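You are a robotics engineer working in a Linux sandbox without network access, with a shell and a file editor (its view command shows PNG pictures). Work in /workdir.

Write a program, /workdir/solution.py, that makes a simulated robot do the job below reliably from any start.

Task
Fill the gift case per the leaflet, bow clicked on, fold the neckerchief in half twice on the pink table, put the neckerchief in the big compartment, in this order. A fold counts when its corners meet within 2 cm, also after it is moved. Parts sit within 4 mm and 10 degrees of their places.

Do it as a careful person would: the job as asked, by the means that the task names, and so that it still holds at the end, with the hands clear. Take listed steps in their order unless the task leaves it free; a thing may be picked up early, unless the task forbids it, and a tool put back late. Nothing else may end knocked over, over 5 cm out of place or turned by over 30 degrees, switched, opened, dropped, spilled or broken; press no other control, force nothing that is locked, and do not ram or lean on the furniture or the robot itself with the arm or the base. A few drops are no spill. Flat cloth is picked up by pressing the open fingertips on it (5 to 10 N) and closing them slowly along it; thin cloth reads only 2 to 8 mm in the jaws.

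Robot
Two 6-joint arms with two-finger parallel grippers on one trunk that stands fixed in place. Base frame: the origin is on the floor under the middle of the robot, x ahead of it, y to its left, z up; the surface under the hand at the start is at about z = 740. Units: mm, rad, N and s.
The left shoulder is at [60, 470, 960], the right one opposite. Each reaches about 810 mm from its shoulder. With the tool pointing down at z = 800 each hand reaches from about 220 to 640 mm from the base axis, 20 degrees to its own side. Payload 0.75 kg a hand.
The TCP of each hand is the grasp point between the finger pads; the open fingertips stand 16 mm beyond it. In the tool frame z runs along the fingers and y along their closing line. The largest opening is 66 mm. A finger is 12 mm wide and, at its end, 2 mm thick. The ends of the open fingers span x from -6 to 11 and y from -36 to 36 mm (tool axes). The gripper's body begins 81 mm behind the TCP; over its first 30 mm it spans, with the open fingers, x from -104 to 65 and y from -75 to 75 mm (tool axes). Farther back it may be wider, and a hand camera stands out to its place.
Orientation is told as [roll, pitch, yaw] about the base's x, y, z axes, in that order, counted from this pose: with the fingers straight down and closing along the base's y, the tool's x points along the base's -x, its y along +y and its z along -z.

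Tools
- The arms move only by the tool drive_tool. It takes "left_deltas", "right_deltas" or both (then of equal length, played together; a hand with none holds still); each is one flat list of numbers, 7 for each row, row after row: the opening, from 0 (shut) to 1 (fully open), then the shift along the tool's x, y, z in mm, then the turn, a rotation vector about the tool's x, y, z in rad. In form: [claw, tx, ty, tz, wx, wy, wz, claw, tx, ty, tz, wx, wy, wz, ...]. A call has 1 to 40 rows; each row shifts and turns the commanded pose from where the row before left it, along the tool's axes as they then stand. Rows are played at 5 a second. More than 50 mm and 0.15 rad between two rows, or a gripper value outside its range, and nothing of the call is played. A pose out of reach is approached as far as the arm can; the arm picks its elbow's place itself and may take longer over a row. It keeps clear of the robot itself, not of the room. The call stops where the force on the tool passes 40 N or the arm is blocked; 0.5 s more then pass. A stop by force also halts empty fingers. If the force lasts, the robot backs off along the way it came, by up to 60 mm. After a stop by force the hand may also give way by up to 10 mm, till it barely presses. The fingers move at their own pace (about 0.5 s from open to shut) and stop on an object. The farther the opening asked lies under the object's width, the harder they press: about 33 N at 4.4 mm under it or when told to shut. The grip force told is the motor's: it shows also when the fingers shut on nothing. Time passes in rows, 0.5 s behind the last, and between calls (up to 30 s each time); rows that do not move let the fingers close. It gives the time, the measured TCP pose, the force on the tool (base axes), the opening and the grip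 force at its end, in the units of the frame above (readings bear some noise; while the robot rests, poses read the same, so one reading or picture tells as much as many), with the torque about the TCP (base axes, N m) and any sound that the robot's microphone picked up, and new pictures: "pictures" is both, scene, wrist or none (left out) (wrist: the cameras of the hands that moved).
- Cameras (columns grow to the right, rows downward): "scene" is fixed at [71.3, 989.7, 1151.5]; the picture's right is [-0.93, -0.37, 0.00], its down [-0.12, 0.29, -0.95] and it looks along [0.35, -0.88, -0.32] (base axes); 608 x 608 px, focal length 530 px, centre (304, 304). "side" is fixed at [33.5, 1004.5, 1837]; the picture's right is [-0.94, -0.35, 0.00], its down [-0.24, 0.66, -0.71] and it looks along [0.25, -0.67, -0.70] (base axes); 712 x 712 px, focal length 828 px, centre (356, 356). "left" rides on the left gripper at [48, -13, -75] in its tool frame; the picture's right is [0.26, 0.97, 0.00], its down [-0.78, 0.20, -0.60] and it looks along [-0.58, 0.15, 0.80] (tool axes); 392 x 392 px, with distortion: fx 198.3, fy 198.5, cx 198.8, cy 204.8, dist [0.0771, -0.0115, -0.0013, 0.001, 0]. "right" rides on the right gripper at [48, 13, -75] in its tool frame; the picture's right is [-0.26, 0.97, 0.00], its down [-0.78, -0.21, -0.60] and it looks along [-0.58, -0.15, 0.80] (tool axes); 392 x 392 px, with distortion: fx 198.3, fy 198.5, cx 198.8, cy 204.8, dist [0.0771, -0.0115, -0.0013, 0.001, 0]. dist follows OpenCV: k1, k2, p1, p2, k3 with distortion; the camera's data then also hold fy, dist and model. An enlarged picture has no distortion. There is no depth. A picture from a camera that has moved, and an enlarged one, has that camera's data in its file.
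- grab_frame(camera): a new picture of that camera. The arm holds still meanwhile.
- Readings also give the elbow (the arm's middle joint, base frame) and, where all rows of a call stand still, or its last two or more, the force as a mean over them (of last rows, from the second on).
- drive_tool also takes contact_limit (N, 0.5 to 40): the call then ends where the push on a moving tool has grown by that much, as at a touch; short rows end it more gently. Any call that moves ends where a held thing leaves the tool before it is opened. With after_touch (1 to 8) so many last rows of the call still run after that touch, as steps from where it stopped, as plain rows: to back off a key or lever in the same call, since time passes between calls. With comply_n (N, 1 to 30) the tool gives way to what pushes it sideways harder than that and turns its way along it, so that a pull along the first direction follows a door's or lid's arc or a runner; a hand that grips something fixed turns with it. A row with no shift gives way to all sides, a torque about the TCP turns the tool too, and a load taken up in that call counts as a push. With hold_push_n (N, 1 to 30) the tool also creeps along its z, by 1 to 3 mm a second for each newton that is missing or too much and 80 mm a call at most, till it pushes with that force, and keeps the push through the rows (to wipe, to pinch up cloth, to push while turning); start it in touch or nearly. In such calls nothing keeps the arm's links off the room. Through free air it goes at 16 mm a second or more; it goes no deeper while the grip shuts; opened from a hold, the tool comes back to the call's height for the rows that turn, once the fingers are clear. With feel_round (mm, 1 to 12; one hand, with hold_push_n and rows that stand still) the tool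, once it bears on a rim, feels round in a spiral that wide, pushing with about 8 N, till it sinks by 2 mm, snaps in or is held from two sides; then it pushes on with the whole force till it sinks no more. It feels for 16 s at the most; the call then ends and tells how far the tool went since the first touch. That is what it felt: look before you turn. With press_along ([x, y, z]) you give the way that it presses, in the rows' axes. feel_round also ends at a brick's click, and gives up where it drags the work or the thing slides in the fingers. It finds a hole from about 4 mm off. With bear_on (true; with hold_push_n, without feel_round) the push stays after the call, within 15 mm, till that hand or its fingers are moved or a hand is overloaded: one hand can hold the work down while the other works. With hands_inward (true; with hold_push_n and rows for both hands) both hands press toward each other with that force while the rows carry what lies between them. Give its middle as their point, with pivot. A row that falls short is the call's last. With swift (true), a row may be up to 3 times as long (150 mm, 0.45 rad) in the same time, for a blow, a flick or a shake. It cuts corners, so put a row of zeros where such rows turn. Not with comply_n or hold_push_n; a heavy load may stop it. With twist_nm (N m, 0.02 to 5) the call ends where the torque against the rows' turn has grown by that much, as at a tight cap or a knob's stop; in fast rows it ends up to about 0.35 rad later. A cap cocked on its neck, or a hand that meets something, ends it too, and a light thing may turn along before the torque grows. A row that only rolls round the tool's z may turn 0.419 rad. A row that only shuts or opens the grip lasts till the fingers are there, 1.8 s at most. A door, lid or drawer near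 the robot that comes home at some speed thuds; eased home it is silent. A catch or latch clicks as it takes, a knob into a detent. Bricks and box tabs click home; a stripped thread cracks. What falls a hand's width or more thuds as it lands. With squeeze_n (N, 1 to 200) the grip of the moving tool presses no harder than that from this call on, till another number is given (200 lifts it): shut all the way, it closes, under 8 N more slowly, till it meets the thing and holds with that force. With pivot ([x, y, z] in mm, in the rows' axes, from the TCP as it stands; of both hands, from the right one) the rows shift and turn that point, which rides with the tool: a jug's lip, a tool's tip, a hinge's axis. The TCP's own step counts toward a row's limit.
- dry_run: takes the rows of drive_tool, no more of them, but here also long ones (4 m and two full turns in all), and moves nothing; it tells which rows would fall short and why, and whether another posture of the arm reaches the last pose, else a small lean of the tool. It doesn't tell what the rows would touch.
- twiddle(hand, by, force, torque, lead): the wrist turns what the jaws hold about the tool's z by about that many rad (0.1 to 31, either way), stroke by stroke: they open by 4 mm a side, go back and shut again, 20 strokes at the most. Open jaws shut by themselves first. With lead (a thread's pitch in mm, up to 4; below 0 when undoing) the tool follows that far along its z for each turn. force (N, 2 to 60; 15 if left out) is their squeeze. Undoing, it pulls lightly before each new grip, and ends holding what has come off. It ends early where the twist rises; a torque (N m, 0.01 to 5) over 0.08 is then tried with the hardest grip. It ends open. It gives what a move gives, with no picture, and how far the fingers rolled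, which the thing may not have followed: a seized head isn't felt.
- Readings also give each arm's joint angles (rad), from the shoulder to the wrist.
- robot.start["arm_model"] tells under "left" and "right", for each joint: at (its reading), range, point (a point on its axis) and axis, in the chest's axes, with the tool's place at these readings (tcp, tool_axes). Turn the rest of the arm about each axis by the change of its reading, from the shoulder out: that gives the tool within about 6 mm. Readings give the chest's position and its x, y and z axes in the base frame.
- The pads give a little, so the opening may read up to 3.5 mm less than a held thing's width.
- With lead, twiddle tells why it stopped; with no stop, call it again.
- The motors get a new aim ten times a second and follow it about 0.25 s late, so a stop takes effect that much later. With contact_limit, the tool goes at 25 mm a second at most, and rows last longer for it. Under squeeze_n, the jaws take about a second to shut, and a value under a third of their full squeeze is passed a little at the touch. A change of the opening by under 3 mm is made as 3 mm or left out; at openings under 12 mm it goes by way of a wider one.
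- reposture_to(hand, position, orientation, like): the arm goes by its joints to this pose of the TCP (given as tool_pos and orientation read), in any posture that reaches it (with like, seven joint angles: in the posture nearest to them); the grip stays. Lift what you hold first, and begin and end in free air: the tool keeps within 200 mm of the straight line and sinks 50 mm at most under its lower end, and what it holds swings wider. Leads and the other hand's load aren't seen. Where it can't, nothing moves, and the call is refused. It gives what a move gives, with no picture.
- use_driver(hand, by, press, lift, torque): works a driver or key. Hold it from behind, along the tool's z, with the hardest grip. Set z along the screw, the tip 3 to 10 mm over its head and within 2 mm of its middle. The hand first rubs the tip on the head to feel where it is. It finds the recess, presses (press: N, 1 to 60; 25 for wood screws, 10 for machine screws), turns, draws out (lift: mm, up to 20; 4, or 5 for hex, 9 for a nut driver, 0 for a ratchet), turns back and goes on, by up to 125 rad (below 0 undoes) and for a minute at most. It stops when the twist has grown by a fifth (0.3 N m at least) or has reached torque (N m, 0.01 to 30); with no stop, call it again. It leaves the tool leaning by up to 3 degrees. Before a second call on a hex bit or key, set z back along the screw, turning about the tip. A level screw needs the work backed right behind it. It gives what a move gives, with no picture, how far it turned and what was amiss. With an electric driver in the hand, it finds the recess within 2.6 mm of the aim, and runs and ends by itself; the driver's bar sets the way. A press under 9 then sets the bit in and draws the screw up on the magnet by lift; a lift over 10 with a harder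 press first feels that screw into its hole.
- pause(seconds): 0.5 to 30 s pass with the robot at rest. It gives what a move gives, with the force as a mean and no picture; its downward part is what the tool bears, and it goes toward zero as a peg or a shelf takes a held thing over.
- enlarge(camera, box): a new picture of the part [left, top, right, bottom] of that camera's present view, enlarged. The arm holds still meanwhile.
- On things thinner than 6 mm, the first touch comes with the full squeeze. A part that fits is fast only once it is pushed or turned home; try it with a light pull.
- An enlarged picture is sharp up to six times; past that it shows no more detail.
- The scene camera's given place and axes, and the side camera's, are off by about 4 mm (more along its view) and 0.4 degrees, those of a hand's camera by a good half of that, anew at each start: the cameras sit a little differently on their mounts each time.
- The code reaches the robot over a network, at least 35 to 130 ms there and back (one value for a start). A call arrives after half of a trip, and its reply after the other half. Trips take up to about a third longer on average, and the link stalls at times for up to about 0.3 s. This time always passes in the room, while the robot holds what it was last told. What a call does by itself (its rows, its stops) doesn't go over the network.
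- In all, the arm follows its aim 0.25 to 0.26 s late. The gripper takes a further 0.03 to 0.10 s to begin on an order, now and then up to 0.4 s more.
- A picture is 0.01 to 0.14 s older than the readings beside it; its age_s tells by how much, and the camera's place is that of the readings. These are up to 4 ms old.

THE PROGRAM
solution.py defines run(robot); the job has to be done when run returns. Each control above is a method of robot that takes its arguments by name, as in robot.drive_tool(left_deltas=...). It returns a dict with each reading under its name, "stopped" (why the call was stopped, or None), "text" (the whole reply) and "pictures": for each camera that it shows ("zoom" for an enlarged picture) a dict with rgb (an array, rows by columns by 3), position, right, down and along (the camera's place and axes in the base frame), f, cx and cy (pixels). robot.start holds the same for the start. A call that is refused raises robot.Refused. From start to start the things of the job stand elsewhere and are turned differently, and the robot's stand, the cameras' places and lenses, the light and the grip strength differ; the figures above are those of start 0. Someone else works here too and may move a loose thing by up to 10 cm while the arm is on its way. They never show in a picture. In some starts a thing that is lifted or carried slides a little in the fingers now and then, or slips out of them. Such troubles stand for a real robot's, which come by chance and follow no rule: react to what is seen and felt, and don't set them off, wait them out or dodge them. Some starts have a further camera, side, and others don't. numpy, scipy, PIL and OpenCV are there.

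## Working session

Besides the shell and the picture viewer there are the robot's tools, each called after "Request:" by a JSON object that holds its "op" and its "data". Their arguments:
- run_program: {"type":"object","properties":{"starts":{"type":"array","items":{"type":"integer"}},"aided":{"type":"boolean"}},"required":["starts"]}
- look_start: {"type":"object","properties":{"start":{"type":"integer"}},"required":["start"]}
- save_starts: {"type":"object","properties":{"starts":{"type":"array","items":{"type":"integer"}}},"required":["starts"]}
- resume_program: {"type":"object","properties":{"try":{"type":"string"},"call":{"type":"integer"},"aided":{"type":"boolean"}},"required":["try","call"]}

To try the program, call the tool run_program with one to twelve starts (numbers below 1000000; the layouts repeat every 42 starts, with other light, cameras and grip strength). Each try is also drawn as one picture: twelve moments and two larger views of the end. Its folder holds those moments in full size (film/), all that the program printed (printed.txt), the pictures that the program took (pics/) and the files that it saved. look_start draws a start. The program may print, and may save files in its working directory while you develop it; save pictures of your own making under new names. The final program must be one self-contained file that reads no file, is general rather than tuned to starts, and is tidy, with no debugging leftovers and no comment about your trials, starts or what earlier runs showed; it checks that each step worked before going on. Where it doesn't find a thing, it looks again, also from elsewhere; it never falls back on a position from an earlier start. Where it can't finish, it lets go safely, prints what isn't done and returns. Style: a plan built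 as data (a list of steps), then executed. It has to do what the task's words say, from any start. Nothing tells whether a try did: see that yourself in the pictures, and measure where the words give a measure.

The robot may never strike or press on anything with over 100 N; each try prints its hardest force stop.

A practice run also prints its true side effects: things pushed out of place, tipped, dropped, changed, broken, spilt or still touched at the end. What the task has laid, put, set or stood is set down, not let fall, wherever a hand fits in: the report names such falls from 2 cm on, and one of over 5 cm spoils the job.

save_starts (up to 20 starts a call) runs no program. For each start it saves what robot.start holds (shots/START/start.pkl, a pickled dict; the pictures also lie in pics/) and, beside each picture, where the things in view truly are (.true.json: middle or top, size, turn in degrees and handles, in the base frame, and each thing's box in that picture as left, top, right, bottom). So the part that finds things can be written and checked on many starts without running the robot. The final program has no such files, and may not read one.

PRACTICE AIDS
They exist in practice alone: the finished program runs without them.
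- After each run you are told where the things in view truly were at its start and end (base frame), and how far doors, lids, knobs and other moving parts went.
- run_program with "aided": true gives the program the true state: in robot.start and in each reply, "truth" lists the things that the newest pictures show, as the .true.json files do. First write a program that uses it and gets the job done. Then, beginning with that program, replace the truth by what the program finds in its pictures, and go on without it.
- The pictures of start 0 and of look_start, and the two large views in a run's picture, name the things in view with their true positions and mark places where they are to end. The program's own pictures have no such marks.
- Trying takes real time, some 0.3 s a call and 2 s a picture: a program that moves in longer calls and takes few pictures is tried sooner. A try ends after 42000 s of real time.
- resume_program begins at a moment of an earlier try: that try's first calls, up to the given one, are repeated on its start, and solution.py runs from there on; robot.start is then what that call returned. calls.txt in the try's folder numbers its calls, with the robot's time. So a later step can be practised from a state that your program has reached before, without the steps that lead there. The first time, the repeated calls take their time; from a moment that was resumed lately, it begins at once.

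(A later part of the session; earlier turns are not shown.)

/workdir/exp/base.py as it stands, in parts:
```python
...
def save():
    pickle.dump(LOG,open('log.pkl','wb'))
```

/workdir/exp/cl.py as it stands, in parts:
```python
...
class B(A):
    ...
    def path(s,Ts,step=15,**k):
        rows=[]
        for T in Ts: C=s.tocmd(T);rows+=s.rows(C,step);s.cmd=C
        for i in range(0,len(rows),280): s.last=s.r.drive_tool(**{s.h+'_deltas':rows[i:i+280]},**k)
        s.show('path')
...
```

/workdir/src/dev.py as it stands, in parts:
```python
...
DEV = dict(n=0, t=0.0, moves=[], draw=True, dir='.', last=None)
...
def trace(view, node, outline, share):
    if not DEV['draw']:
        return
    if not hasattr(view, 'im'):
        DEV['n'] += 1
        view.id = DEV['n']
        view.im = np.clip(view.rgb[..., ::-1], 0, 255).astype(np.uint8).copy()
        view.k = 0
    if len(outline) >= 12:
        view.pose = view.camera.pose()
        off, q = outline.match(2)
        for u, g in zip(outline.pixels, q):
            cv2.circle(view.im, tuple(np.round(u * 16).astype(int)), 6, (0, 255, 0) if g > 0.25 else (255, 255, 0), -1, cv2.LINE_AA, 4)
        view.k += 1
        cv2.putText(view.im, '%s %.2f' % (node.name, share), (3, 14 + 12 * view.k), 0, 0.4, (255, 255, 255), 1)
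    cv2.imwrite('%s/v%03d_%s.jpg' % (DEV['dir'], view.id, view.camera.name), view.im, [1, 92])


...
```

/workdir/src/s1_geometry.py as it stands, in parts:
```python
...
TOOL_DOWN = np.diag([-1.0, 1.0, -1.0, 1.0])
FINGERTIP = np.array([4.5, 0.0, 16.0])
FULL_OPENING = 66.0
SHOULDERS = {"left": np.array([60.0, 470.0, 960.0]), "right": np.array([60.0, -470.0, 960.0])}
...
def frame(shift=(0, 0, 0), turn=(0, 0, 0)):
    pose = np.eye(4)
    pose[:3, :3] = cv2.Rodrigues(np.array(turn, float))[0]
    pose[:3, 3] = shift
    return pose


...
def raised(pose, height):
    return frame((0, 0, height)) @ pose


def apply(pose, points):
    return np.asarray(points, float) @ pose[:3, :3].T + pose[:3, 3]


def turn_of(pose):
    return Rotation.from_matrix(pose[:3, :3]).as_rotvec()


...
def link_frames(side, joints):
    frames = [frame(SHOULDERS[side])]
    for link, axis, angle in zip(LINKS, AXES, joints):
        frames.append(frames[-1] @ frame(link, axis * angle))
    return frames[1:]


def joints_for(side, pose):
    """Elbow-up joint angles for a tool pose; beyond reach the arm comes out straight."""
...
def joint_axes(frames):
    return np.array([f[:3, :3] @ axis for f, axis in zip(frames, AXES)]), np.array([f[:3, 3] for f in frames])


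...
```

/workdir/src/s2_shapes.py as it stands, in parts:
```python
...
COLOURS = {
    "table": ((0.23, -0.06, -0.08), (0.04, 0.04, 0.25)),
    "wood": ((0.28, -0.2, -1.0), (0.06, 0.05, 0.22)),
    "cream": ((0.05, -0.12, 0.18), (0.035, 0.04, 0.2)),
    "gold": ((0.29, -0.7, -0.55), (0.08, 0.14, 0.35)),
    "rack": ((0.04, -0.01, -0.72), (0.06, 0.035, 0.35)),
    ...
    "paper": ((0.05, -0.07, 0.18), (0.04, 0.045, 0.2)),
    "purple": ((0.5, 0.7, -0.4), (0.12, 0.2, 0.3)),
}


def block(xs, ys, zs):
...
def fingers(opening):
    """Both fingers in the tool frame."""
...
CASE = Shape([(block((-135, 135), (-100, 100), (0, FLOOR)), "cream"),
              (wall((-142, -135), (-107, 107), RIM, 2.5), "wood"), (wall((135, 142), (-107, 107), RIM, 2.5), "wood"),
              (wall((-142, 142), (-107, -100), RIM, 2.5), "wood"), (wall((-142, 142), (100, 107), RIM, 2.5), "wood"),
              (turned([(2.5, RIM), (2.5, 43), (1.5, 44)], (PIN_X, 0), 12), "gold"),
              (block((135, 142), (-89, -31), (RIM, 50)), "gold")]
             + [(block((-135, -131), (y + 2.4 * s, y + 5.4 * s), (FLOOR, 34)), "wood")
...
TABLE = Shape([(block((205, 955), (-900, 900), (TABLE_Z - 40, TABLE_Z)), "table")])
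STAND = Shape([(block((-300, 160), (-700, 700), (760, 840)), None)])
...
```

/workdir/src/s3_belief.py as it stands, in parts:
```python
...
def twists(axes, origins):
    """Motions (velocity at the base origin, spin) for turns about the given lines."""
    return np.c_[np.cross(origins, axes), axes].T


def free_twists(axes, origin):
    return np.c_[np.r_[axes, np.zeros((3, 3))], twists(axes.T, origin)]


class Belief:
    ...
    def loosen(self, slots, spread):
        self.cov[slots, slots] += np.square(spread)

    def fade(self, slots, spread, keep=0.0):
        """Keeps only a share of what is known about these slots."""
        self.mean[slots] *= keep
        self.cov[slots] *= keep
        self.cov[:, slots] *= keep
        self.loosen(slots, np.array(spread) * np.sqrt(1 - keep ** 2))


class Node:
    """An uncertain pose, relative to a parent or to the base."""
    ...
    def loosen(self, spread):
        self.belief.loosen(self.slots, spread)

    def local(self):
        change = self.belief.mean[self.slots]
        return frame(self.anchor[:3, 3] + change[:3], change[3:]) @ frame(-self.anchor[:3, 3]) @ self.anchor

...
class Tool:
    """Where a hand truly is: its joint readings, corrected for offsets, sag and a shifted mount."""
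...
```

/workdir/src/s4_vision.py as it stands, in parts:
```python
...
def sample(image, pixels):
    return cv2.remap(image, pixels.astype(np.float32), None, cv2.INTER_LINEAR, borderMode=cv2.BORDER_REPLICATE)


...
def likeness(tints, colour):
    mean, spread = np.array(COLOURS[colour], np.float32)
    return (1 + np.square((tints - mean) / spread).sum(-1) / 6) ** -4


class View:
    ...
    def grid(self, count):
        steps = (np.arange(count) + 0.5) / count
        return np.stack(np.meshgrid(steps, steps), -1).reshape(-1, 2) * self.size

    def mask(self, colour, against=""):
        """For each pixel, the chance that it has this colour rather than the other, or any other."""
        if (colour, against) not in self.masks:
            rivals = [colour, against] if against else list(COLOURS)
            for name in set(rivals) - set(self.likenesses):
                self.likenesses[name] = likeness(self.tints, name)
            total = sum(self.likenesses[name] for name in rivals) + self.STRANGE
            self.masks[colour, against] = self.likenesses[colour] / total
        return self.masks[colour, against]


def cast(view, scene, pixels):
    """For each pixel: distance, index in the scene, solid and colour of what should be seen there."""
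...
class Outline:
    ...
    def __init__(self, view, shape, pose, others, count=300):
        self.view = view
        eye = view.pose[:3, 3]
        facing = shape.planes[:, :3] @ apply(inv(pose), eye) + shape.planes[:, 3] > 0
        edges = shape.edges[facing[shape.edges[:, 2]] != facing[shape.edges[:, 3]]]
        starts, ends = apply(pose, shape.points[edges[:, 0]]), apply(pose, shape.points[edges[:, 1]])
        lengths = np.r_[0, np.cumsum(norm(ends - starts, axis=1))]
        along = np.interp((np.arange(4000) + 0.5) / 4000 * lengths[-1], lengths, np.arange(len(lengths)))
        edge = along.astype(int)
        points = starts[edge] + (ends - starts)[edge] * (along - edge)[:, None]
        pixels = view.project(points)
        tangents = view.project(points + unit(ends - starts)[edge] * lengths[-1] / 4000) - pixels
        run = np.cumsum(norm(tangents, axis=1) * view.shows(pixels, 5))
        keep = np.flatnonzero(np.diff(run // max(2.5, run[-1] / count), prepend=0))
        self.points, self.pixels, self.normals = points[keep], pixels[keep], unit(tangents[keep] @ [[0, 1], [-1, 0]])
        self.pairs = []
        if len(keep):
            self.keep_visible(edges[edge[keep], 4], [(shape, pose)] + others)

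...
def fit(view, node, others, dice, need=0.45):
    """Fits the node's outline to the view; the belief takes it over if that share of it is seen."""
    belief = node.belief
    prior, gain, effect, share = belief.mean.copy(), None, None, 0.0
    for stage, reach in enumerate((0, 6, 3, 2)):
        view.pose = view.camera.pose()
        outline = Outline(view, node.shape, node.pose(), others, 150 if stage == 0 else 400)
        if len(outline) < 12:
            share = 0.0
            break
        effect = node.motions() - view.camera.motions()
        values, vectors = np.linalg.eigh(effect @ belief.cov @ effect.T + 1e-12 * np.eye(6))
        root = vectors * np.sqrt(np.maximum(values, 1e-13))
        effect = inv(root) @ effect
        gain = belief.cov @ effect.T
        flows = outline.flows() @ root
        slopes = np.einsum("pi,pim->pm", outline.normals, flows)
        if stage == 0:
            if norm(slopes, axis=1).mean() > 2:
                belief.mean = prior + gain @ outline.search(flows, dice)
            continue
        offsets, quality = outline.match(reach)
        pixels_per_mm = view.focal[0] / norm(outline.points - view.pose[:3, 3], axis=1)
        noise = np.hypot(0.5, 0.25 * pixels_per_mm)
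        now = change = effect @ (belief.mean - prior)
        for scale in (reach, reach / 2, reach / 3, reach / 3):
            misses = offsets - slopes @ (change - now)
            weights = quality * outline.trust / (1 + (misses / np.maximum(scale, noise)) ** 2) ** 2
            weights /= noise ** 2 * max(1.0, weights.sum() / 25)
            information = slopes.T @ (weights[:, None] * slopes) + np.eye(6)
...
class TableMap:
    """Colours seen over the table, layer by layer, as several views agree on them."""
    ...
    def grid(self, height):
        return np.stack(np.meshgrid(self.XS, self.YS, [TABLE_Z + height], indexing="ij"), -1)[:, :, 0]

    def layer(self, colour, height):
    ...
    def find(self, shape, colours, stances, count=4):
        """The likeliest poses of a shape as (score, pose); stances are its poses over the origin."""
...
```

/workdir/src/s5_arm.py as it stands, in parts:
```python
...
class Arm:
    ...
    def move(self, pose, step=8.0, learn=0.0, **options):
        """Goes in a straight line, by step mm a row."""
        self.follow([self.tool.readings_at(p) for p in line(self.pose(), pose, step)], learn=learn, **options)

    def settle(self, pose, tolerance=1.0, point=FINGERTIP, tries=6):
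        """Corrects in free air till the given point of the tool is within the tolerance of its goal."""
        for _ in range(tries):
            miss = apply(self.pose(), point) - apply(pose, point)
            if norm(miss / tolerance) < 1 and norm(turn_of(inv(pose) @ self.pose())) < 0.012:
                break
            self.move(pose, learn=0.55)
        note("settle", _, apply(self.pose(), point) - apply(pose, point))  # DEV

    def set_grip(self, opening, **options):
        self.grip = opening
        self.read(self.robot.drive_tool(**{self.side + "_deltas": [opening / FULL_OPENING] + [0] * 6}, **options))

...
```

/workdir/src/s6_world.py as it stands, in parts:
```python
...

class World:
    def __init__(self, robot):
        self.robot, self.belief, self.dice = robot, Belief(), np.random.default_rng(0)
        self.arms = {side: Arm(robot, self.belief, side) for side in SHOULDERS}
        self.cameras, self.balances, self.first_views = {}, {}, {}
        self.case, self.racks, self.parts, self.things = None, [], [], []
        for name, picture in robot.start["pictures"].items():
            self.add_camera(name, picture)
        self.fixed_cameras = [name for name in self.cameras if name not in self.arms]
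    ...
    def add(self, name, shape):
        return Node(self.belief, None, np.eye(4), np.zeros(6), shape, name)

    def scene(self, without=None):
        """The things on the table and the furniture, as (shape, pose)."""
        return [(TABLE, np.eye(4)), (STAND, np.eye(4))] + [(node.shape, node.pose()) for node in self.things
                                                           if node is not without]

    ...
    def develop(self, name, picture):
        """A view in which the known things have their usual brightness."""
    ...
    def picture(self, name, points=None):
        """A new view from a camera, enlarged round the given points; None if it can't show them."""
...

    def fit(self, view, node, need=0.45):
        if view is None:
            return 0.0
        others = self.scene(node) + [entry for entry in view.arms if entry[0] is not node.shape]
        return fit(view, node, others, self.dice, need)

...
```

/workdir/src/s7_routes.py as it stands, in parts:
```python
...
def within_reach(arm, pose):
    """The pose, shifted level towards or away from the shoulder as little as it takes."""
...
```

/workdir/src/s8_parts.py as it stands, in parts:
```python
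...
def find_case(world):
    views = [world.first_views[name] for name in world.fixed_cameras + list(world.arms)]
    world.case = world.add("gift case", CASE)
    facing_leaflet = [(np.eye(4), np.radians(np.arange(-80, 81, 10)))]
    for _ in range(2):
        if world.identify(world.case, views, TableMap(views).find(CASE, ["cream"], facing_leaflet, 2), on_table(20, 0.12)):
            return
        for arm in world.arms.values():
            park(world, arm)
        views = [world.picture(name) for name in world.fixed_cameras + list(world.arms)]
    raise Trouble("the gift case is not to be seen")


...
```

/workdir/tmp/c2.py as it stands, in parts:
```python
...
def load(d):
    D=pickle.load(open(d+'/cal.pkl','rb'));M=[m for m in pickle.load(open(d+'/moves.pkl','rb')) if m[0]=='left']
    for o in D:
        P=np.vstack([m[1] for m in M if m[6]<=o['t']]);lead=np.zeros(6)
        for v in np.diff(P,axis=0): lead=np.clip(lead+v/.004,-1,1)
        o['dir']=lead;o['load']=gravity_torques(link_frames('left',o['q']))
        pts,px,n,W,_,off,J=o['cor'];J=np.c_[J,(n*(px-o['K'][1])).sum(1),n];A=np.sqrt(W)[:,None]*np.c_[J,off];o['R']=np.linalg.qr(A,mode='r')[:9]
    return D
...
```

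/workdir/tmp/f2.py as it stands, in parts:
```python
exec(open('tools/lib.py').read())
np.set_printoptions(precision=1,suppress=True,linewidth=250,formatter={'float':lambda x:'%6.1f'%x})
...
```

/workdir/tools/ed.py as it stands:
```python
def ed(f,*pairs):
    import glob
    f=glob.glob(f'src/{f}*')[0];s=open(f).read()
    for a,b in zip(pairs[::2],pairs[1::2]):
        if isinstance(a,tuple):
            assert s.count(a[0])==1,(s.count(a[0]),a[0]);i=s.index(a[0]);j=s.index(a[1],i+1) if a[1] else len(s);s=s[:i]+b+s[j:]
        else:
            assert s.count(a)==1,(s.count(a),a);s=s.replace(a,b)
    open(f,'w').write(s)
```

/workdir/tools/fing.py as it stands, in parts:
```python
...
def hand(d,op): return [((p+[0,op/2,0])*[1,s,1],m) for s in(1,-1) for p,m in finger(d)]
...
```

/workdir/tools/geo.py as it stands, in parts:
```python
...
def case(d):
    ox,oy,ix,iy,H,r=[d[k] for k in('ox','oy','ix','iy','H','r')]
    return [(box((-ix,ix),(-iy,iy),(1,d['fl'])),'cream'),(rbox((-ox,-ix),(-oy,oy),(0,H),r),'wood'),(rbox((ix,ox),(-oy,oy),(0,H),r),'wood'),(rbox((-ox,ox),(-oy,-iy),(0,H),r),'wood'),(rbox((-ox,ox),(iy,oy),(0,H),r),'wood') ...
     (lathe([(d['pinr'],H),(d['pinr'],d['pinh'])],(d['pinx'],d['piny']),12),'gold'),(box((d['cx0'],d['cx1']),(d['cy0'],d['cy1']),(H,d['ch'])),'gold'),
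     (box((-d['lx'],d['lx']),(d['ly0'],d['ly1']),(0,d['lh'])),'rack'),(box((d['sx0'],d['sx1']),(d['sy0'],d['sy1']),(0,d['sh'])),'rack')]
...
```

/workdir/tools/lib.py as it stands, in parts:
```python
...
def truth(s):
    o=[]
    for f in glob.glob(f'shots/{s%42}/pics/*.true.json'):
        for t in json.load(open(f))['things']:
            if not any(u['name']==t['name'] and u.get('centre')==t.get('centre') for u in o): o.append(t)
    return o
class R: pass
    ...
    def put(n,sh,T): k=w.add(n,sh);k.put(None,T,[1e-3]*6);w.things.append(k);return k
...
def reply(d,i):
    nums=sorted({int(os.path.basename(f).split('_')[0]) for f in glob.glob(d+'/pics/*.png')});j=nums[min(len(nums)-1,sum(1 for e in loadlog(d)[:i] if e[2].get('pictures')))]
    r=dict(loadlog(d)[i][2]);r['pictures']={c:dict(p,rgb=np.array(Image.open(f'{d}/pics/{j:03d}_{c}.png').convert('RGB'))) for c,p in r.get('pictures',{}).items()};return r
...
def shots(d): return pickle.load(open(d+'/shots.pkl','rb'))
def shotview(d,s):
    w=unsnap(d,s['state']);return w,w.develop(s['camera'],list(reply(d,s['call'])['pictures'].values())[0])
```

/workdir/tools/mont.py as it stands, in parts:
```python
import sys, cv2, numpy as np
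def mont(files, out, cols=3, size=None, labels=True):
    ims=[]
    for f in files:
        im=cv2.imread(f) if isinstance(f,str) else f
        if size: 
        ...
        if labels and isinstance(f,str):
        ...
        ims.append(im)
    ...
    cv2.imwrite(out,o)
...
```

```bash
cd /workdir; python3 - <<'E'
import sys;sys.path.insert(0,'tools')
from ed import ed
ed('s3',('class Tool:',None),'''class Tool:
    """Where a hand truly is: its joint readings, corrected for their offsets and a displaced mount."""
    WOBBLE = (0.5, 0.5, 0.4, 0.0025, 0.0025, 0.002)

    def __init__(self, belief, side):
        self.belief, self.side = belief, side
        self.offsets = belief.add([0.03, 0.025, 0.025, 0.04, 0.04, 0.04])
        self.mount = Node(belief, None, frame(SHOULDERS[side]), (9, 9, 5, 0.008, 0.008, 0))
        self.wobble = belief.add(self.WOBBLE)
        self.joints, self.opening = np.zeros(6), FULL_OPENING

    def read(self, reply):
        pose = frame(reply[self.side + "_tool_pos"],
                     Rotation.from_euler("xyz", reply[self.side + "_orientation"]).as_rotvec()) @ TOOL_DOWN
        joints = joints_for(self.side, pose)
        self.belief.fade(self.wobble, self.WOBBLE, 0.8 * np.exp(-norm(joints - self.joints) / 0.7))
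        self.joints, self.opening = joints, reply[self.side + "_opening"]

    def errors(self):
        """The corrections at the arm's foot, in its joints and at its tip."""
        mean = self.belief.mean
        return (self.mount.local() @ frame(-SHOULDERS[self.side]), mean[self.offsets],
                frame(*mean[self.wobble].reshape(2, 3)))

    def frames(self):
        foot, offsets, tip = self.errors()
        frames = [foot @ f for f in link_frames(self.side, self.joints + offsets)]
        return frames[:-1] + [frames[-1] @ tip]

    def pose(self):
        return self.frames()[-1]

    def motions(self):
        frames, motions = self.frames(), self.mount.motions()
        motions[:, self.offsets] = twists(*joint_axes(frames))
        motions[:, self.wobble] = free_twists(frames[-1][:3, :3], frames[-1][:3, 3])
        return motions

    def readings_at(self, pose):
        """What the joints read when the hand truly is at pose."""
        foot, offsets, tip = self.errors()
        return joints_for(self.side, inv(foot) @ pose @ inv(tip)) - offsets
''')
ed('s4','''        self.trust = np.where(outer == "", 0.3, 1.0)
''','''        self.trust = np.where(outer == "", 0.3, 1.0)
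        self.beyond = 3.0 * view.focal[0] / distance[keep, None] * self.normals
        if len(self):
            self.beyond[cast(view, scene, self.pixels + 1.4 * self.beyond)[3] != outer] = 0
''','''            fit[chosen] = sample(mask, pixels[chosen] - step) * (1 - sample(mask, pixels[chosen] + step))
''','''            outside = sample(mask, pixels[chosen] + step)
            if pair == ("wood", "table"):  # a glint on the rim looks like a strip of the table
                outside = np.maximum(outside, sample(mask, pixels[chosen] + step + self.beyond[chosen, None]))
            fit[chosen] = sample(mask, pixels[chosen] - step) * (1 - outside)
''')
ed('s2','"table": ((0.23, -0.06, -0.08), (0.04, 0.04, 0.25))','"table": ((0.23, -0.06, -0.1), (0.045, 0.035, 0.3))','"wood": ((0.28, -0.2, -1.0), (0.06, 0.05, 0.22))','"wood": ((0.3, -0.2, -1.0), (0.08, 0.05, 0.27))','"cream": ((0.05, -0.12, 0.18), (0.035, 0.04, 0.2))','"cream": ((0.06, -0.13, 0.1), (0.035, 0.045, 0.3))')
ed('s5',('    SAG =','\n    def __init__'),'''    SAG = np.array([0, -0.0025, -0.0015, -0.024, -0.005, 0])
    PLAY = np.array([0.0018, 0.0023, 0.001, 0.0024, 0.003, 0.0025])
    PLAY_PER_LOAD = np.array([0, 0.0015, 0.0013, 0, 0.004, 0])
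''')
ed('s6','(2.5, 2, 3, 0.004, 0.004, 0.004)','(2.5, 2, 3.5, 0.004, 0.004, 0.004)')
ed('dev','a.tool.joints, a.tool.load,','a.tool.joints, 0,')
E
cat > tmp/b.py <<'E'
exec(open('tools/lib.py').read())
# re-run the logged fits of a run with the present models
ims=[]
for d in ['runs/016_start6','runs/016_start0']:
    r=R();r.start=reply(d,0);w=World(r);find_case(w)
    for s in shots(d):
        for k,(q,l,o,g,h) in s['state']['arms'].items():
            a=w.arms[k];
            if norm(q-a.tool.joints)>0: w.belief.fade(a.tool.wobble,Tool.WOBBLE,.8*np.exp(-norm(q-a.tool.joints)/.7))
            a.tool.joints=q;a.tool.opening=o;a.hand.shape=fingers(o)
        w.things=[w.case];N=s['state']['nodes'];m=s['state']['mean']
        for e in N:
            if e['thing'] and e['kind'] in('LONG','SHORT') and e['parent'] is not None:
                n=Node(w.belief,w.arms[e['parent']].tool if isinstance(e['parent'],str) else w.case,e['anchor'],[0]*6,globals()[e['kind']].shape);w.things.append(n)
        v=w.develop(s['camera'],list(reply(d,s['call'])['pictures'].values())[0]);a=w.arms['left'];T0=inv(w.case.pose())@a.pose()
        sh=w.fit(v,w.case);T=inv(w.case.pose())@a.pose()
        if s['camera'] in w.arms: w.fit(v,w.arms[s['camera']].hand)
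        if s['camera']=='left': print(s['call'],round(sh,2),(T-T0)[:3,3],turn_of(T@inv(T0))*1e3)
        if s['call'] in(36,62,33,49) and s['camera']=='left': ims.append(v.im[...,::-1])
    print(w.belief.mean[:12]*([1e3]*6+[1]*3+[1e3]*3))
Image.fromarray(np.clip(np.hstack(ims),0,255).astype(np.uint8)).save('tmp/m.png')
E
python3 tmp/b.py
```

```text
0 candidate gift case [430.  30. 740.] [417.2  46.4 740. ] 0.30 0.93
0 candidate gift case [430.   2. 740.] [417.   44.9 740. ] 0.27 0.92
14 0.79 [ -8.99   2.47 -12.58] [-23.36  -9.29   7.01]
16 0.97 [-1.08  0.31  0.14] [-0.7   1.28 -0.75]
18 0.81 [-1.63 -0.29  1.02] [ 4.66 -3.6  -0.85]
20 1.0 [-0.26  0.16  0.47] [ 4.55  1.34 -0.48]
24 0.9 [-0.44  1.06 -0.16] [-0.68 -0.2   1.16]
36 0.73 [ 1.15 -0.91  0.18] [-2.2   0.83 -0.75]
49 0.77 [-0.09 -0.07  0.22] [-0.71  0.41 -0.2 ]
52 0.0 [0. 0. 0.] [0. 0. 0.]
62 0.55 [-0.04  0.82  0.58] [-0.08  3.6   0.5 ]
[ 18.36   9.3  -45.05 -40.49 -25.45   0.92 -10.04   3.2    2.69   6.46  12.74   0.  ]
0 candidate gift case [774. -90. 740.] [769.7 -95.4 740. ] 0.12 0.24
0 candidate gift case [ 786. -158.  740.] [ 786. -158.  740.] 0.12 0.16Traceback (most recent call last):
  File "/workdir/tmp/b.py", line 5, in <module>
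    r=R();r.start=reply(d,0);w=World(r);find_case(w)
                                        ~~~~~~~~~^^^
  File "src/s8_parts.py", line 56, in find_case
    park(world, arm)
    ~~~~^^^^^^^^^^^^
  File "src/s7_routes.py", line 94, in park
    travel(world, arm, rest)
    ~~~~~~^^^^^^^^^^^^^^^^^^
  File "src/s7_routes.py", line 88, in travel
    arm.follow([arm.tool.readings_at(pose) for pose in poses])
    ~~~~~~~~~~^^^^^^^^^^^^^^^^^^^^^^^^^^^^^^^^^^^^^^^^^^^^^^^^
  File "src/s5_arm.py", line 60, in follow
    drive({self: path}, {self: grips}, **options)
    ~~~~~^^^^^^^^^^^^^^^^^^^^^^^^^^^^^^^^^^^^^^^^
  File "src/s5_arm.py", line 101, in drive
    reply = arm.robot.drive_tool(**{a.side + "_deltas": np.ravel(rows[a][first:first + 40]).tolist() for a in rows},
            ^^^^^^^^^^^^^^^^^^^^
AttributeError: 'R' object has no attribute 'drive_tool'
```

View /workdir/tmp/m.png

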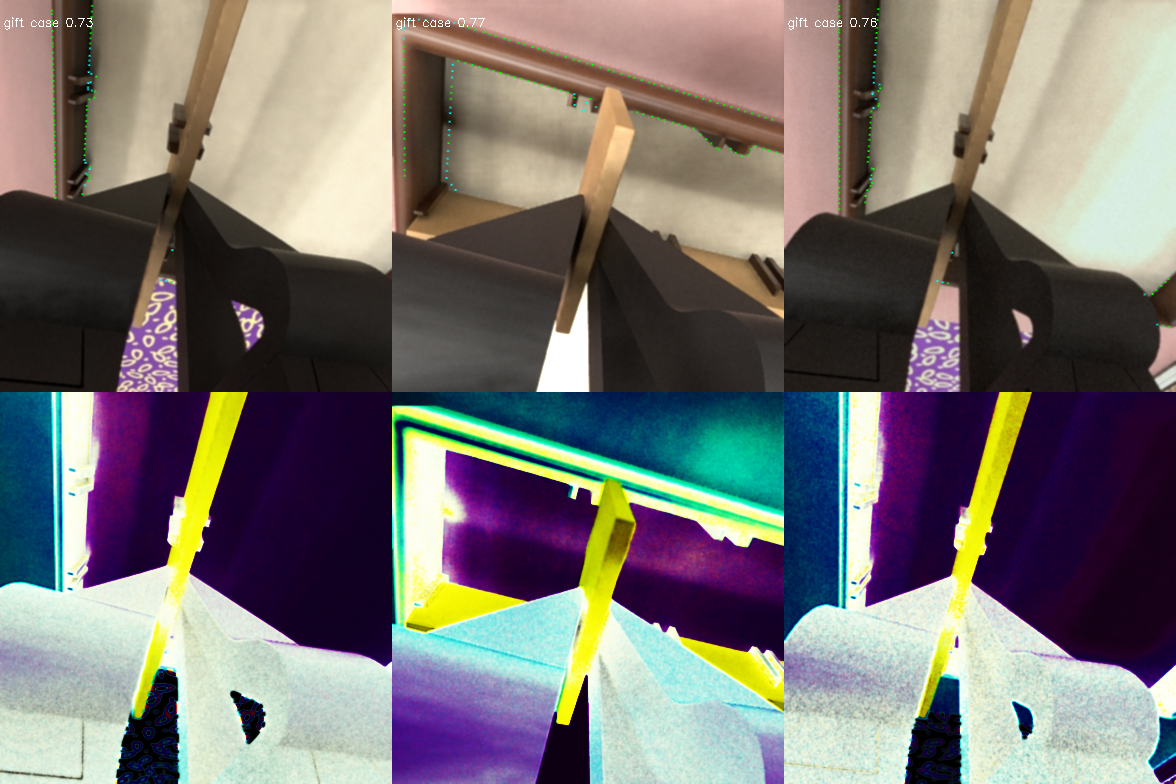

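```bash
cd /workdir; cat > tools/col.py <<'E'
exec(open('tools/lib.py').read())
DEV['draw']=False
def collect(v,scene,out):
    g=v.grid(45)+np.random.uniform(-2,2,2);c=[cast(v,scene,g+o)[3] for o in [(0,0),(2.5,0),(-2.5,0),(0,2.5),(0,-2.5),(9,3),(-9,-3),(-3,9),(3,-9)]]
    ok=np.all([x==c[0] for x in c[:5]],0);near=~np.all([x==c[0] for x in c],0);t=sample(v.tints,g[None])[0]
    for n in set(c[0])-{''}: out.setdefault(n,[]).append(t[ok&(c[0]==n)&(near|(np.random.rand(len(g))<.15))][:40] if 0 else np.random.permutation(t[ok&(c[0]==n)&(near|(np.random.rand(len(g))<.15))])[:40])
out={}
for d in sys.argv[1:]:
    S=shots(d)
    for s in S[::max(1,len(S)//40)]:
        w,v=shotview(d,s)
        if not w.parts: continue
        sc=[(TABLE,np.eye(4)),(STAND,np.eye(4))]+v.arms;bad=[]
        for n in w.things:
            sh=w.fit(v,n);sh=sh[0] if isinstance(sh,tuple) else sh
            x=n.shape
            if sh<.6:
                import copy;x=copy.copy(x);x.colours=np.full(len(x.colours),'','U8')
            sc.append((x,n.pose()))
        collect(v,sc,out)
for n,t in out.items():
    t=np.vstack(t)
    if len(t)<20: continue
    p=np.percentile(t,[3,16,50,84,97],axis=0).T;m=abs(t-p[:,2])<1.5*(p[:,3]-p[:,1]);u=t[m.all(1)]
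    print('%-6s %5d'%(n,len(t)),p[0],p[1],p[2],'corr',np.corrcoef(u.T)[[0,0,1],[1,2,2]])
pickle.dump(out,open('tmp/col.pkl','wb'))
E
python3 tools/col.py runs/017_start? 2>&1 | tail -20
```

```text
wood    3491 [0.12 0.19 0.25 0.29 0.33] [-0.25 -0.22 -0.18 -0.12 -0.06] [-1.44 -1.25 -0.99 -0.69 -0.4 ] corr [-0.47 -0.29  0.23]
rack    3450 [-0.02 -0.01  0.    0.09  0.19] [-0.12 -0.04  0.    0.02  0.03] [-1.27 -1.03 -0.63 -0.38  0.12] corr [-0.63 -0.64  0.56]
cream   3444 [0.02 0.04 0.05 0.06 0.13] [-0.15 -0.13 -0.12 -0.1  -0.07] [-1.16 -0.21  0.11  0.27  0.4 ] corr [-0.64 -0.61  0.58]
paper    357 [0.01 0.03 0.04 0.07 0.18] [-0.14 -0.1  -0.05 -0.04 -0.02] [-0.91 -0.17  0.14  0.24  0.3 ] corr [-0.75 -0.38  0.19]
black   7261 [0.02 0.05 0.11 0.2  0.26] [-0.19 -0.11 -0.07 -0.04  0.  ] [-1.65 -1.4  -1.14 -0.07  0.24] corr [ 0.05  0.15 -0.02]
table   7629 [0.03 0.19 0.22 0.24 0.27] [-0.16 -0.07 -0.05 -0.04  0.16] [-1.2  -0.57 -0.17 -0.02  0.09] corr [-0.38 -0.13 -0.03]
gold     114 [0.06 0.2  0.24 0.31 0.43] [-0.86 -0.81 -0.71 -0.52 -0.07] [-1.2  -0.95 -0.54 -0.41 -0.  ] corr [-0.1  -0.56 -0.02]
ply     1607 [0.15 0.18 0.22 0.27 0.31] [-0.38 -0.35 -0.32 -0.26 -0.19] [-1.25 -0.99 -0.62 -0.14  0.04] corr [-0.6  -0.59  0.27]
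rose     114 [0.49 0.57 0.82 0.98 1.03] [0.04 0.08 0.23 0.32 0.35] [-0.95 -0.86 -0.74 -0.56 -0.42] corr [0.98 0.37 0.47]
card      60 [0.03 0.04 0.07 0.14 0.2 ] [-0.13 -0.11 -0.09 -0.07 -0.07] [-0.58 -0.38 -0.18  0.12  0.19] corr [-0.56 -0.8   0.67]
amber    338 [0.14 0.32 0.41 0.48 0.52] [-1.11 -1.   -0.77 -0.43 -0.09] [-1.06 -0.91 -0.74 -0.58 -0.43] corr [-0.87 -0.05 -0.08]
red      156 [0.5  0.79 1.08 1.33 1.51] [-0.02  0.04  0.11  0.19  0.3 ] [-1.52 -1.38 -1.03 -0.7  -0.44] corr [ 0.88 -0.72 -0.46]
green    380 [-0.41 -0.37 -0.13  0.07  0.16] [-0.35 -0.33 -0.23 -0.13 -0.07] [-1.12 -0.86 -0.62 -0.39 -0.11] corr [0.87 0.03 0.28]
blue     259 [-0.27 -0.21  0.03  0.15  0.21] [-0.01  0.08  0.28  0.45  0.49] [-1.12 -0.98 -0.78 -0.56 -0.31] corr [-0.9   0.38 -0.56]
```

```bash
cd /workdir; python3 - <<'E'
import sys;sys.path.insert(0,'tools')
from ed import ed
ed('s2','"table": ((0.23, -0.06, -0.1), (0.045, 0.035, 0.3))','"table": ((0.23, -0.055, -0.08), (0.04, 0.035, 0.2))','"wood": ((0.3, -0.2, -1.0), (0.08, 0.05, 0.27))','"wood": ((0.28, -0.19, -1.0), (0.075, 0.05, 0.27))','"cream": ((0.06, -0.13, 0.1), (0.035, 0.045, 0.3))','"cream": ((0.055, -0.125, 0.15), (0.035, 0.04, 0.2))',
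'    "purple": ((0.5, 0.7, -0.4), (0.12, 0.2, 0.3)),\n}\n','    "purple": ((0.5, 0.7, -0.4), (0.12, 0.2, 0.3)),\n}\nPALE = {"cream", "card", "paper"}\n')
ed('s4','''    return (1 + np.square((tints - mean) / spread).sum(-1) / 6) ** -4
''','''    misses = (tints - mean) / spread
    if colour in ("table", "cream"):  # these often lie in shadow
        misses[..., 2] = np.maximum(misses[..., 2], 0.55 * misses[..., 2])
    return (1 + np.square(misses).sum(-1) / 6) ** -4
''','''            rivals = [colour, against] if against else list(COLOURS)
            for name in set(rivals) - set(self.likenesses):
''','''            rivals = [colour] + ([against] if against else
                                 [name for name in COLOURS if name != colour and not {name, colour} <= PALE])
            for name in set(rivals) - set(self.likenesses):
''',
'''    """Fits the node's outline to the view; the belief takes it over if that share of it is seen."""
''','''    """Fits the node's outline to the view; the belief takes it over if the needed share of it is seen.

    Gives that share, and from 0 to 1 how much the view can tell about the node.
    """
''','''    view.pose = view.camera.pose()
    return share
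''','''    view.pose = view.camera.pose()
    return share, telling
''','''        if len(outline) < 12:
            share = 0.0
''','''        if stage == 0:
            telling = np.clip((outline.trust.sum() - 8) / 30, 0, 1)
        if len(outline) < 12:
            share = 0.0
''','        self.pairs = []\n','        self.pairs, self.trust = [], np.zeros(0)\n',
'prior, gain, effect, share = belief.mean.copy(), None, None, 0.0','prior = belief.mean.copy()')
ed('s6',('    def fit(self',None),'''    def pictures(self, arm, points=None):
        views = [self.picture(name, points) for name in self.fixed_cameras + [arm.side]]
        return [view for view in views if view]

    def fit(self, view, node, need=0.45):
        others = self.scene(node) + [entry for entry in view.arms if entry[0] is not node.shape]
        return fit(view, node, others, self.dice, need)

    def fit_all(self, views, node, need=0.45):
        """Fits a node in all views; gives the share of its outline that the best of them confirm."""
        results = sorted((self.fit(view, node, need) for view in views), key=np.prod)[-3:]
        return (sum(map(np.prod, results)) + 0.3 * UNSEEN) / (sum(telling for _, telling in results) + 0.3)

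    def choose(self, node, views, guesses, enough=np.inf):
        """Keeps the best confirmed of the guesses (bonus, pose or None for the present one, spread)."""
        before = best = (UNSEEN + 0.08, self.belief.mean, self.belief.cov, node.parent, node.anchor)
        for turn, (bonus, pose, spread) in enumerate(guesses):
            self.belief.mean, self.belief.cov = before[1].copy(), before[2].copy()
            node.parent, node.anchor = before[3:]
            if pose is None:
                node.loosen(spread)
            else:
                node.put(None, pose, spread)
            first = turn % max(len(views), 1) if pose is None else 0
            merit = bonus + self.fit_all(views[first:] + views[:first], node)
            note("candidate", node.name, turn, node.pose()[:3, 3], bonus, merit - bonus)  # DEV
            if merit > best[0]:
                best = (merit, self.belief.mean, self.belief.cov, node.parent, node.anchor)
            if best[0] > enough:
                break
        _, self.belief.mean, self.belief.cov, node.parent, node.anchor = best
        return best is not before

    def identify(self, node, views, candidates, spread):
        """Puts the node at one of the candidates (score, pose), if the views confirm it."""
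        guesses = [(score, pose, spread) for score, pose in candidates if score > max(0.04, 0.4 * candidates[0][0])]
        found = self.choose(node, views, guesses)
        if found and node not in self.things:
            self.things.append(node)
        return found

    def track(self, node, views, spread, scales=(1, 4, 4, 12)):
        """Measures a node again that has likely moved by the spread, but maybe by much more."""
        return self.choose(node, views, [(-0.03 * np.log(scale), None, np.multiply(spread, scale))
                                         for scale in scales], 0.7)
''','class World:','UNSEEN = 0.38  # the merit of a guess that no view can test\n\n\nclass World:')
ed('s5',('    def settle(','    def set_grip'),'''    def settle(self, pose, tolerance=1.2, point=FINGERTIP, height=4.5):
        """Lines the point of the tool up over its goal.  It sinks with each try, to keep the play on one side."""
        for attempt in range(5):
            goal = within_reach(self, raised(pose, height * (1 - attempt / 4)))
            self.move(goal, learn=0.5 if attempt else 0.75)
            miss = apply(self.pose(), point) - apply(goal, point)
            if norm(miss * (1, 1, 0.5)) < tolerance * (1 + attempt / 5):
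                break
        note("settle", attempt, miss, turn_of(self.pose() @ inv(goal)) * 1e3)  # DEV

''')
ed('s8','find(CASE, ["cream"], facing','find(CASE, ["cream", "wood"], facing')
E
cat > tools/tcase.py <<'E'
exec(open('tools/lib.py').read())
DEV['draw']=False;N=[]
def note(*a): N.append(a)
for s in range(int(sys.argv[1]),32,2):
  o=[]
  for side in (1,0):
    r=R();r.start=pickle.load(open(f'shots/{s}/start.pkl','rb'))
    if not side: del r.start['pictures']['side']
    w=World(r);N.clear();c=[t for t in truth(s) if t['name']=='gift case'][0]['centre']
    try: find_case(w)
    except AttributeError: o.append('FAIL')
    o.append('%3.0f '%norm(w.case.pose()[:2,3]-c[:2])+' '.join('%.2f/%.2f'%n[-2:] for n in N))
  print(s,*o,sep=' | ')
E
python3 tools/tcase.py 0 > tmp/o0 & python3 tools/tcase.py 1 > tmp/o1; wait; cat tmp/o0 tmp/o1
```

```text
0 | FAIL | 417 0.06/0.15 0.05/0.12 |   6 0.32/0.86 0.23/0.87
2 | FAIL | 417 0.07/0.10 0.07/0.05 | FAIL | 417 0.04/0.10 0.04/0.15
4 |  12 0.23/0.90 0.20/0.92 | FAIL | 417 0.08/0.29 0.07/0.15
6 |   3 0.31/0.85 0.23/0.86 |   5 0.31/0.87 0.24/0.86
8 |   5 0.35/0.85 0.24/0.85 |   4 0.16/0.82 0.12/0.28
10 |   4 0.37/0.86 0.25/0.88 |   5 0.34/0.88 0.24/0.88
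12 |   4 0.30/0.87 0.22/0.87 |  10 0.13/0.42 0.12/0.84
14 |   4 0.37/0.91 0.23/0.90 |   9 0.20/0.84 0.16/0.85
16 |   1 0.37/0.90 0.26/0.91 |   4 0.35/0.75 0.27/0.74
18 |  12 0.11/0.91 0.11/0.91 |  17 0.11/0.87 0.11/0.72
20 |   5 0.31/0.82 0.22/0.82 |  10 0.23/0.85 0.21/0.84
22 |   3 0.39/0.82 0.24/0.83 |   2 0.33/0.88 0.23/0.58
24 |   3 0.32/0.92 0.22/0.93 | FAIL | 417 0.09/0.31 0.08/0.11
26 |   3 0.36/0.87 0.25/0.88 |   6 0.33/0.86 0.23/0.85
28 |   4 0.29/0.76 0.24/0.86 |   4 0.22/0.82 0.18/0.79
30 |   2 0.32/0.90 0.30/0.90 |  15 0.13/0.79 0.12/0.27
1 |   2 0.36/0.86 0.28/0.87 |  97 0.07/0.21 0.07/0.56
3 |   5 0.33/0.88 0.27/0.90 |   6 0.32/0.88 0.23/0.89
5 |   7 0.29/0.77 0.24/0.77 |   9 0.25/0.54 0.19/0.53
7 |   4 0.41/0.87 0.25/0.83 |   4 0.33/0.87 0.23/0.87
9 |   5 0.32/0.86 0.22/0.89 | FAIL | 417 0.06/0.21 0.06/0.10
11 |   4 0.34/0.82 0.24/0.82 |   4 0.28/0.84 0.21/0.57
13 |   5 0.31/0.86 0.28/0.84 |   4 0.18/0.86 0.16/0.86
15 |   5 0.35/0.89 0.26/0.89 |   1 0.33/0.88 0.24/0.87
17 |   2 0.42/0.82 0.25/0.83 | FAIL | 417 0.06/0.28 0.05/0.30
19 |   2 0.36/0.88 0.24/0.88 |   6 0.29/0.88 0.23/0.87
21 |   1 0.28/0.88 0.26/0.83 | FAIL | 426 0.05/0.24 0.05/0.27
23 |   1 0.33/0.89 0.26/0.89 |   5 0.16/0.35 0.15/0.79
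25 |   1 0.19/0.83 0.15/0.49 | FAIL | 417 
27 |   6 0.26/0.86 0.21/0.87 |  26 0.10/0.31 0.10/0.64
29 |   5 0.33/0.88 0.20/0.86 |  17 0.14/0.85 0.12/0.78
31 |   3 0.28/0.81 0.19/0.78 | FAIL | 417 0.05/0.16 0.05/0.16
```

```bash
cd /workdir; cat > tmp/b.py <<'E'
exec(open('tools/lib.py').read())
rows=[]
for s in (0,2,25):
    r=R();r.start=pickle.load(open(f'shots/{s}/start.pkl','rb'));w=World(r);V=[w.first_views[n] for n in('scene','side','left','right')];t=TableMap(V);print(w.balances)
    rs=lambda a:cv2.resize(np.float32(a),(330,330),interpolation=cv2.INTER_AREA)
    rows.append(np.hstack([rs(v.rgb*.45+np.stack([v.mask('table')*.5,v.mask('cream'),v.mask('wood')],-1)*160) for v in V]+[cv2.resize(np.float32(np.stack([t.layer('table',1)*.5+t.top*.3,t.layer('cream',1),t.layer('wood',30)],-1)*255)[::-1,::-1],(640,330))]))
Image.fromarray(np.clip(np.vstack(rows),0,255).astype(np.uint8)).save('tmp/m.png')
E
python3 tmp/b.py
```

```text
{'scene': array([0.92, 0.94, 0.94]), 'right': array([1.18, 1.23, 1.3 ]), 'left': array([1.06, 1.16, 1.28]), 'side': array([1.04, 1.06, 1.15])}
{'scene': array([1.03, 1.04, 1.03]), 'right': array([1.08, 1.09, 1.11]), 'left': array([1.22, 1.33, 1.42]), 'side': array([1.25, 1.23, 1.25])}
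{'scene': array([0.94, 0.92, 0.91]), 'right': array([0.9 , 0.87, 0.83]), 'left': array([1.01, 0.99, 1.  ]), 'side': array([0.95, 0.97, 1.01])}
```

View /workdir/tmp/m.png

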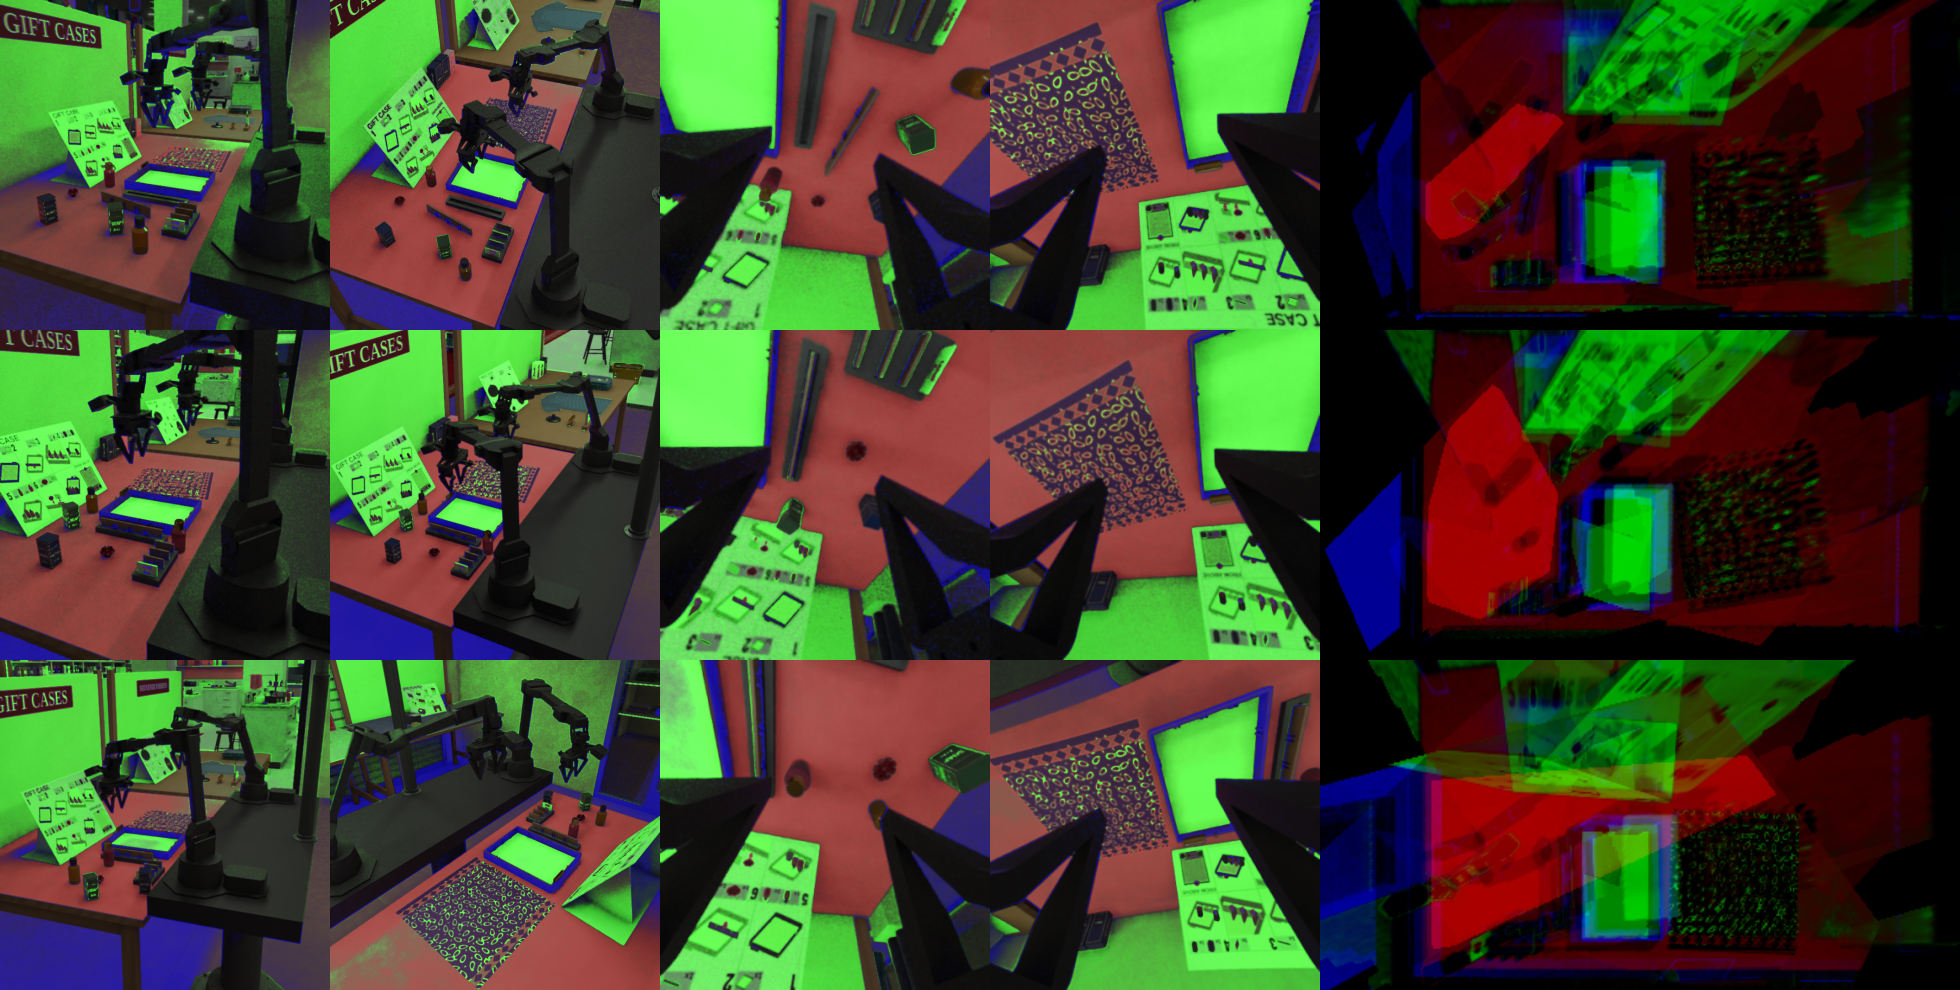

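```bash
cd /workdir; python3 - <<'E'
import sys;sys.path.insert(0,'tools')
from ed import ed
ed('s4','self.layer("table", 1) > 0.55','self.layer("table", 1) > 0.3')
ed('s2','"card": ((0.12, -0.11, -0.25), (0.07, 0.04, 0.28))','"card": ((0.085, -0.1, -0.2), (0.05, 0.04, 0.3))')
E
python3 tools/tcase.py 0 > tmp/o0 & python3 tools/tcase.py 1 > tmp/o1; wait; cat tmp/o0 tmp/o1 | awk '{printf "%s;", $0} NR%2==0{print ""}'
```

```text
0 |   3 0.36/0.91 0.25/0.89 |   6 0.32/0.86 0.24/0.87;2 |   1 0.23/0.82 0.21/0.78 |   4 0.19/0.83 0.18/0.53;
4 |  10 0.33/0.90 0.24/0.90 |  10 0.35/0.85 0.25/0.57;6 |   3 0.32/0.85 0.24/0.86 |   5 0.32/0.87 0.25/0.86;
8 |   5 0.36/0.85 0.25/0.86 |   7 0.33/0.86 0.22/0.85;10 |   4 0.38/0.86 0.25/0.88 |   5 0.35/0.88 0.24/0.88;
12 |   4 0.31/0.87 0.22/0.87 |   6 0.23/0.82 0.22/0.83;14 |   4 0.37/0.91 0.23/0.90 |   7 0.33/0.84 0.22/0.84;
16 |   1 0.38/0.90 0.26/0.91 |   5 0.36/0.86 0.27/0.74;18 |   4 0.32/0.90 0.21/0.89 |   4 0.31/0.83 0.20/0.84;
20 |   6 0.31/0.82 0.22/0.82 |  10 0.24/0.85 0.21/0.84;22 |   3 0.40/0.82 0.25/0.88 |   2 0.34/0.88 0.24/0.58;
24 |   3 0.32/0.92 0.23/0.93 |   6 0.33/0.88 0.22/0.88;26 |   3 0.37/0.87 0.25/0.88 |   6 0.34/0.86 0.23/0.85;
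28 |   4 0.30/0.76 0.24/0.86 |   4 0.23/0.82 0.19/0.79;30 |   2 0.33/0.90 0.30/0.90 |   1 0.29/0.83 0.25/0.83;
1 |   2 0.37/0.86 0.28/0.87 |   2 0.31/0.86 0.27/0.86;3 |   4 0.33/0.91 0.26/0.91 |   6 0.32/0.88 0.23/0.89;
5 |   7 0.29/0.77 0.25/0.77 |   9 0.26/0.54 0.19/0.53;7 |   4 0.41/0.87 0.25/0.83 |   4 0.35/0.87 0.24/0.87;
9 |   5 0.33/0.86 0.22/0.89 |   3 0.31/0.57 0.21/0.85;11 |   4 0.35/0.82 0.24/0.82 |   4 0.28/0.84 0.22/0.57;
13 |   5 0.32/0.86 0.28/0.84 |   7 0.28/0.85 0.25/0.85;15 |   5 0.36/0.89 0.26/0.89 |   1 0.34/0.88 0.24/0.87;
17 |   2 0.43/0.82 0.26/0.83 |   4 0.34/0.82 0.24/0.76;19 |   2 0.37/0.88 0.24/0.88 |   6 0.29/0.88 0.23/0.87;
21 |   1 0.29/0.88 0.26/0.83 |   3 0.31/0.87 0.21/0.58;23 |   1 0.34/0.89 0.27/0.89 |   1 0.30/0.78 0.26/0.77;
25 |   2 0.33/0.88 0.20/0.88 |   8 0.25/0.87 0.18/0.86;27 |   6 0.27/0.86 0.21/0.87 |   3 0.23/0.79 0.21/0.83;
29 |   5 0.34/0.88 0.21/0.92 |   8 0.24/0.88 0.18/0.56;31 |   3 0.30/0.81 0.20/0.78 |   6 0.25/0.54 0.21/0.53;
```

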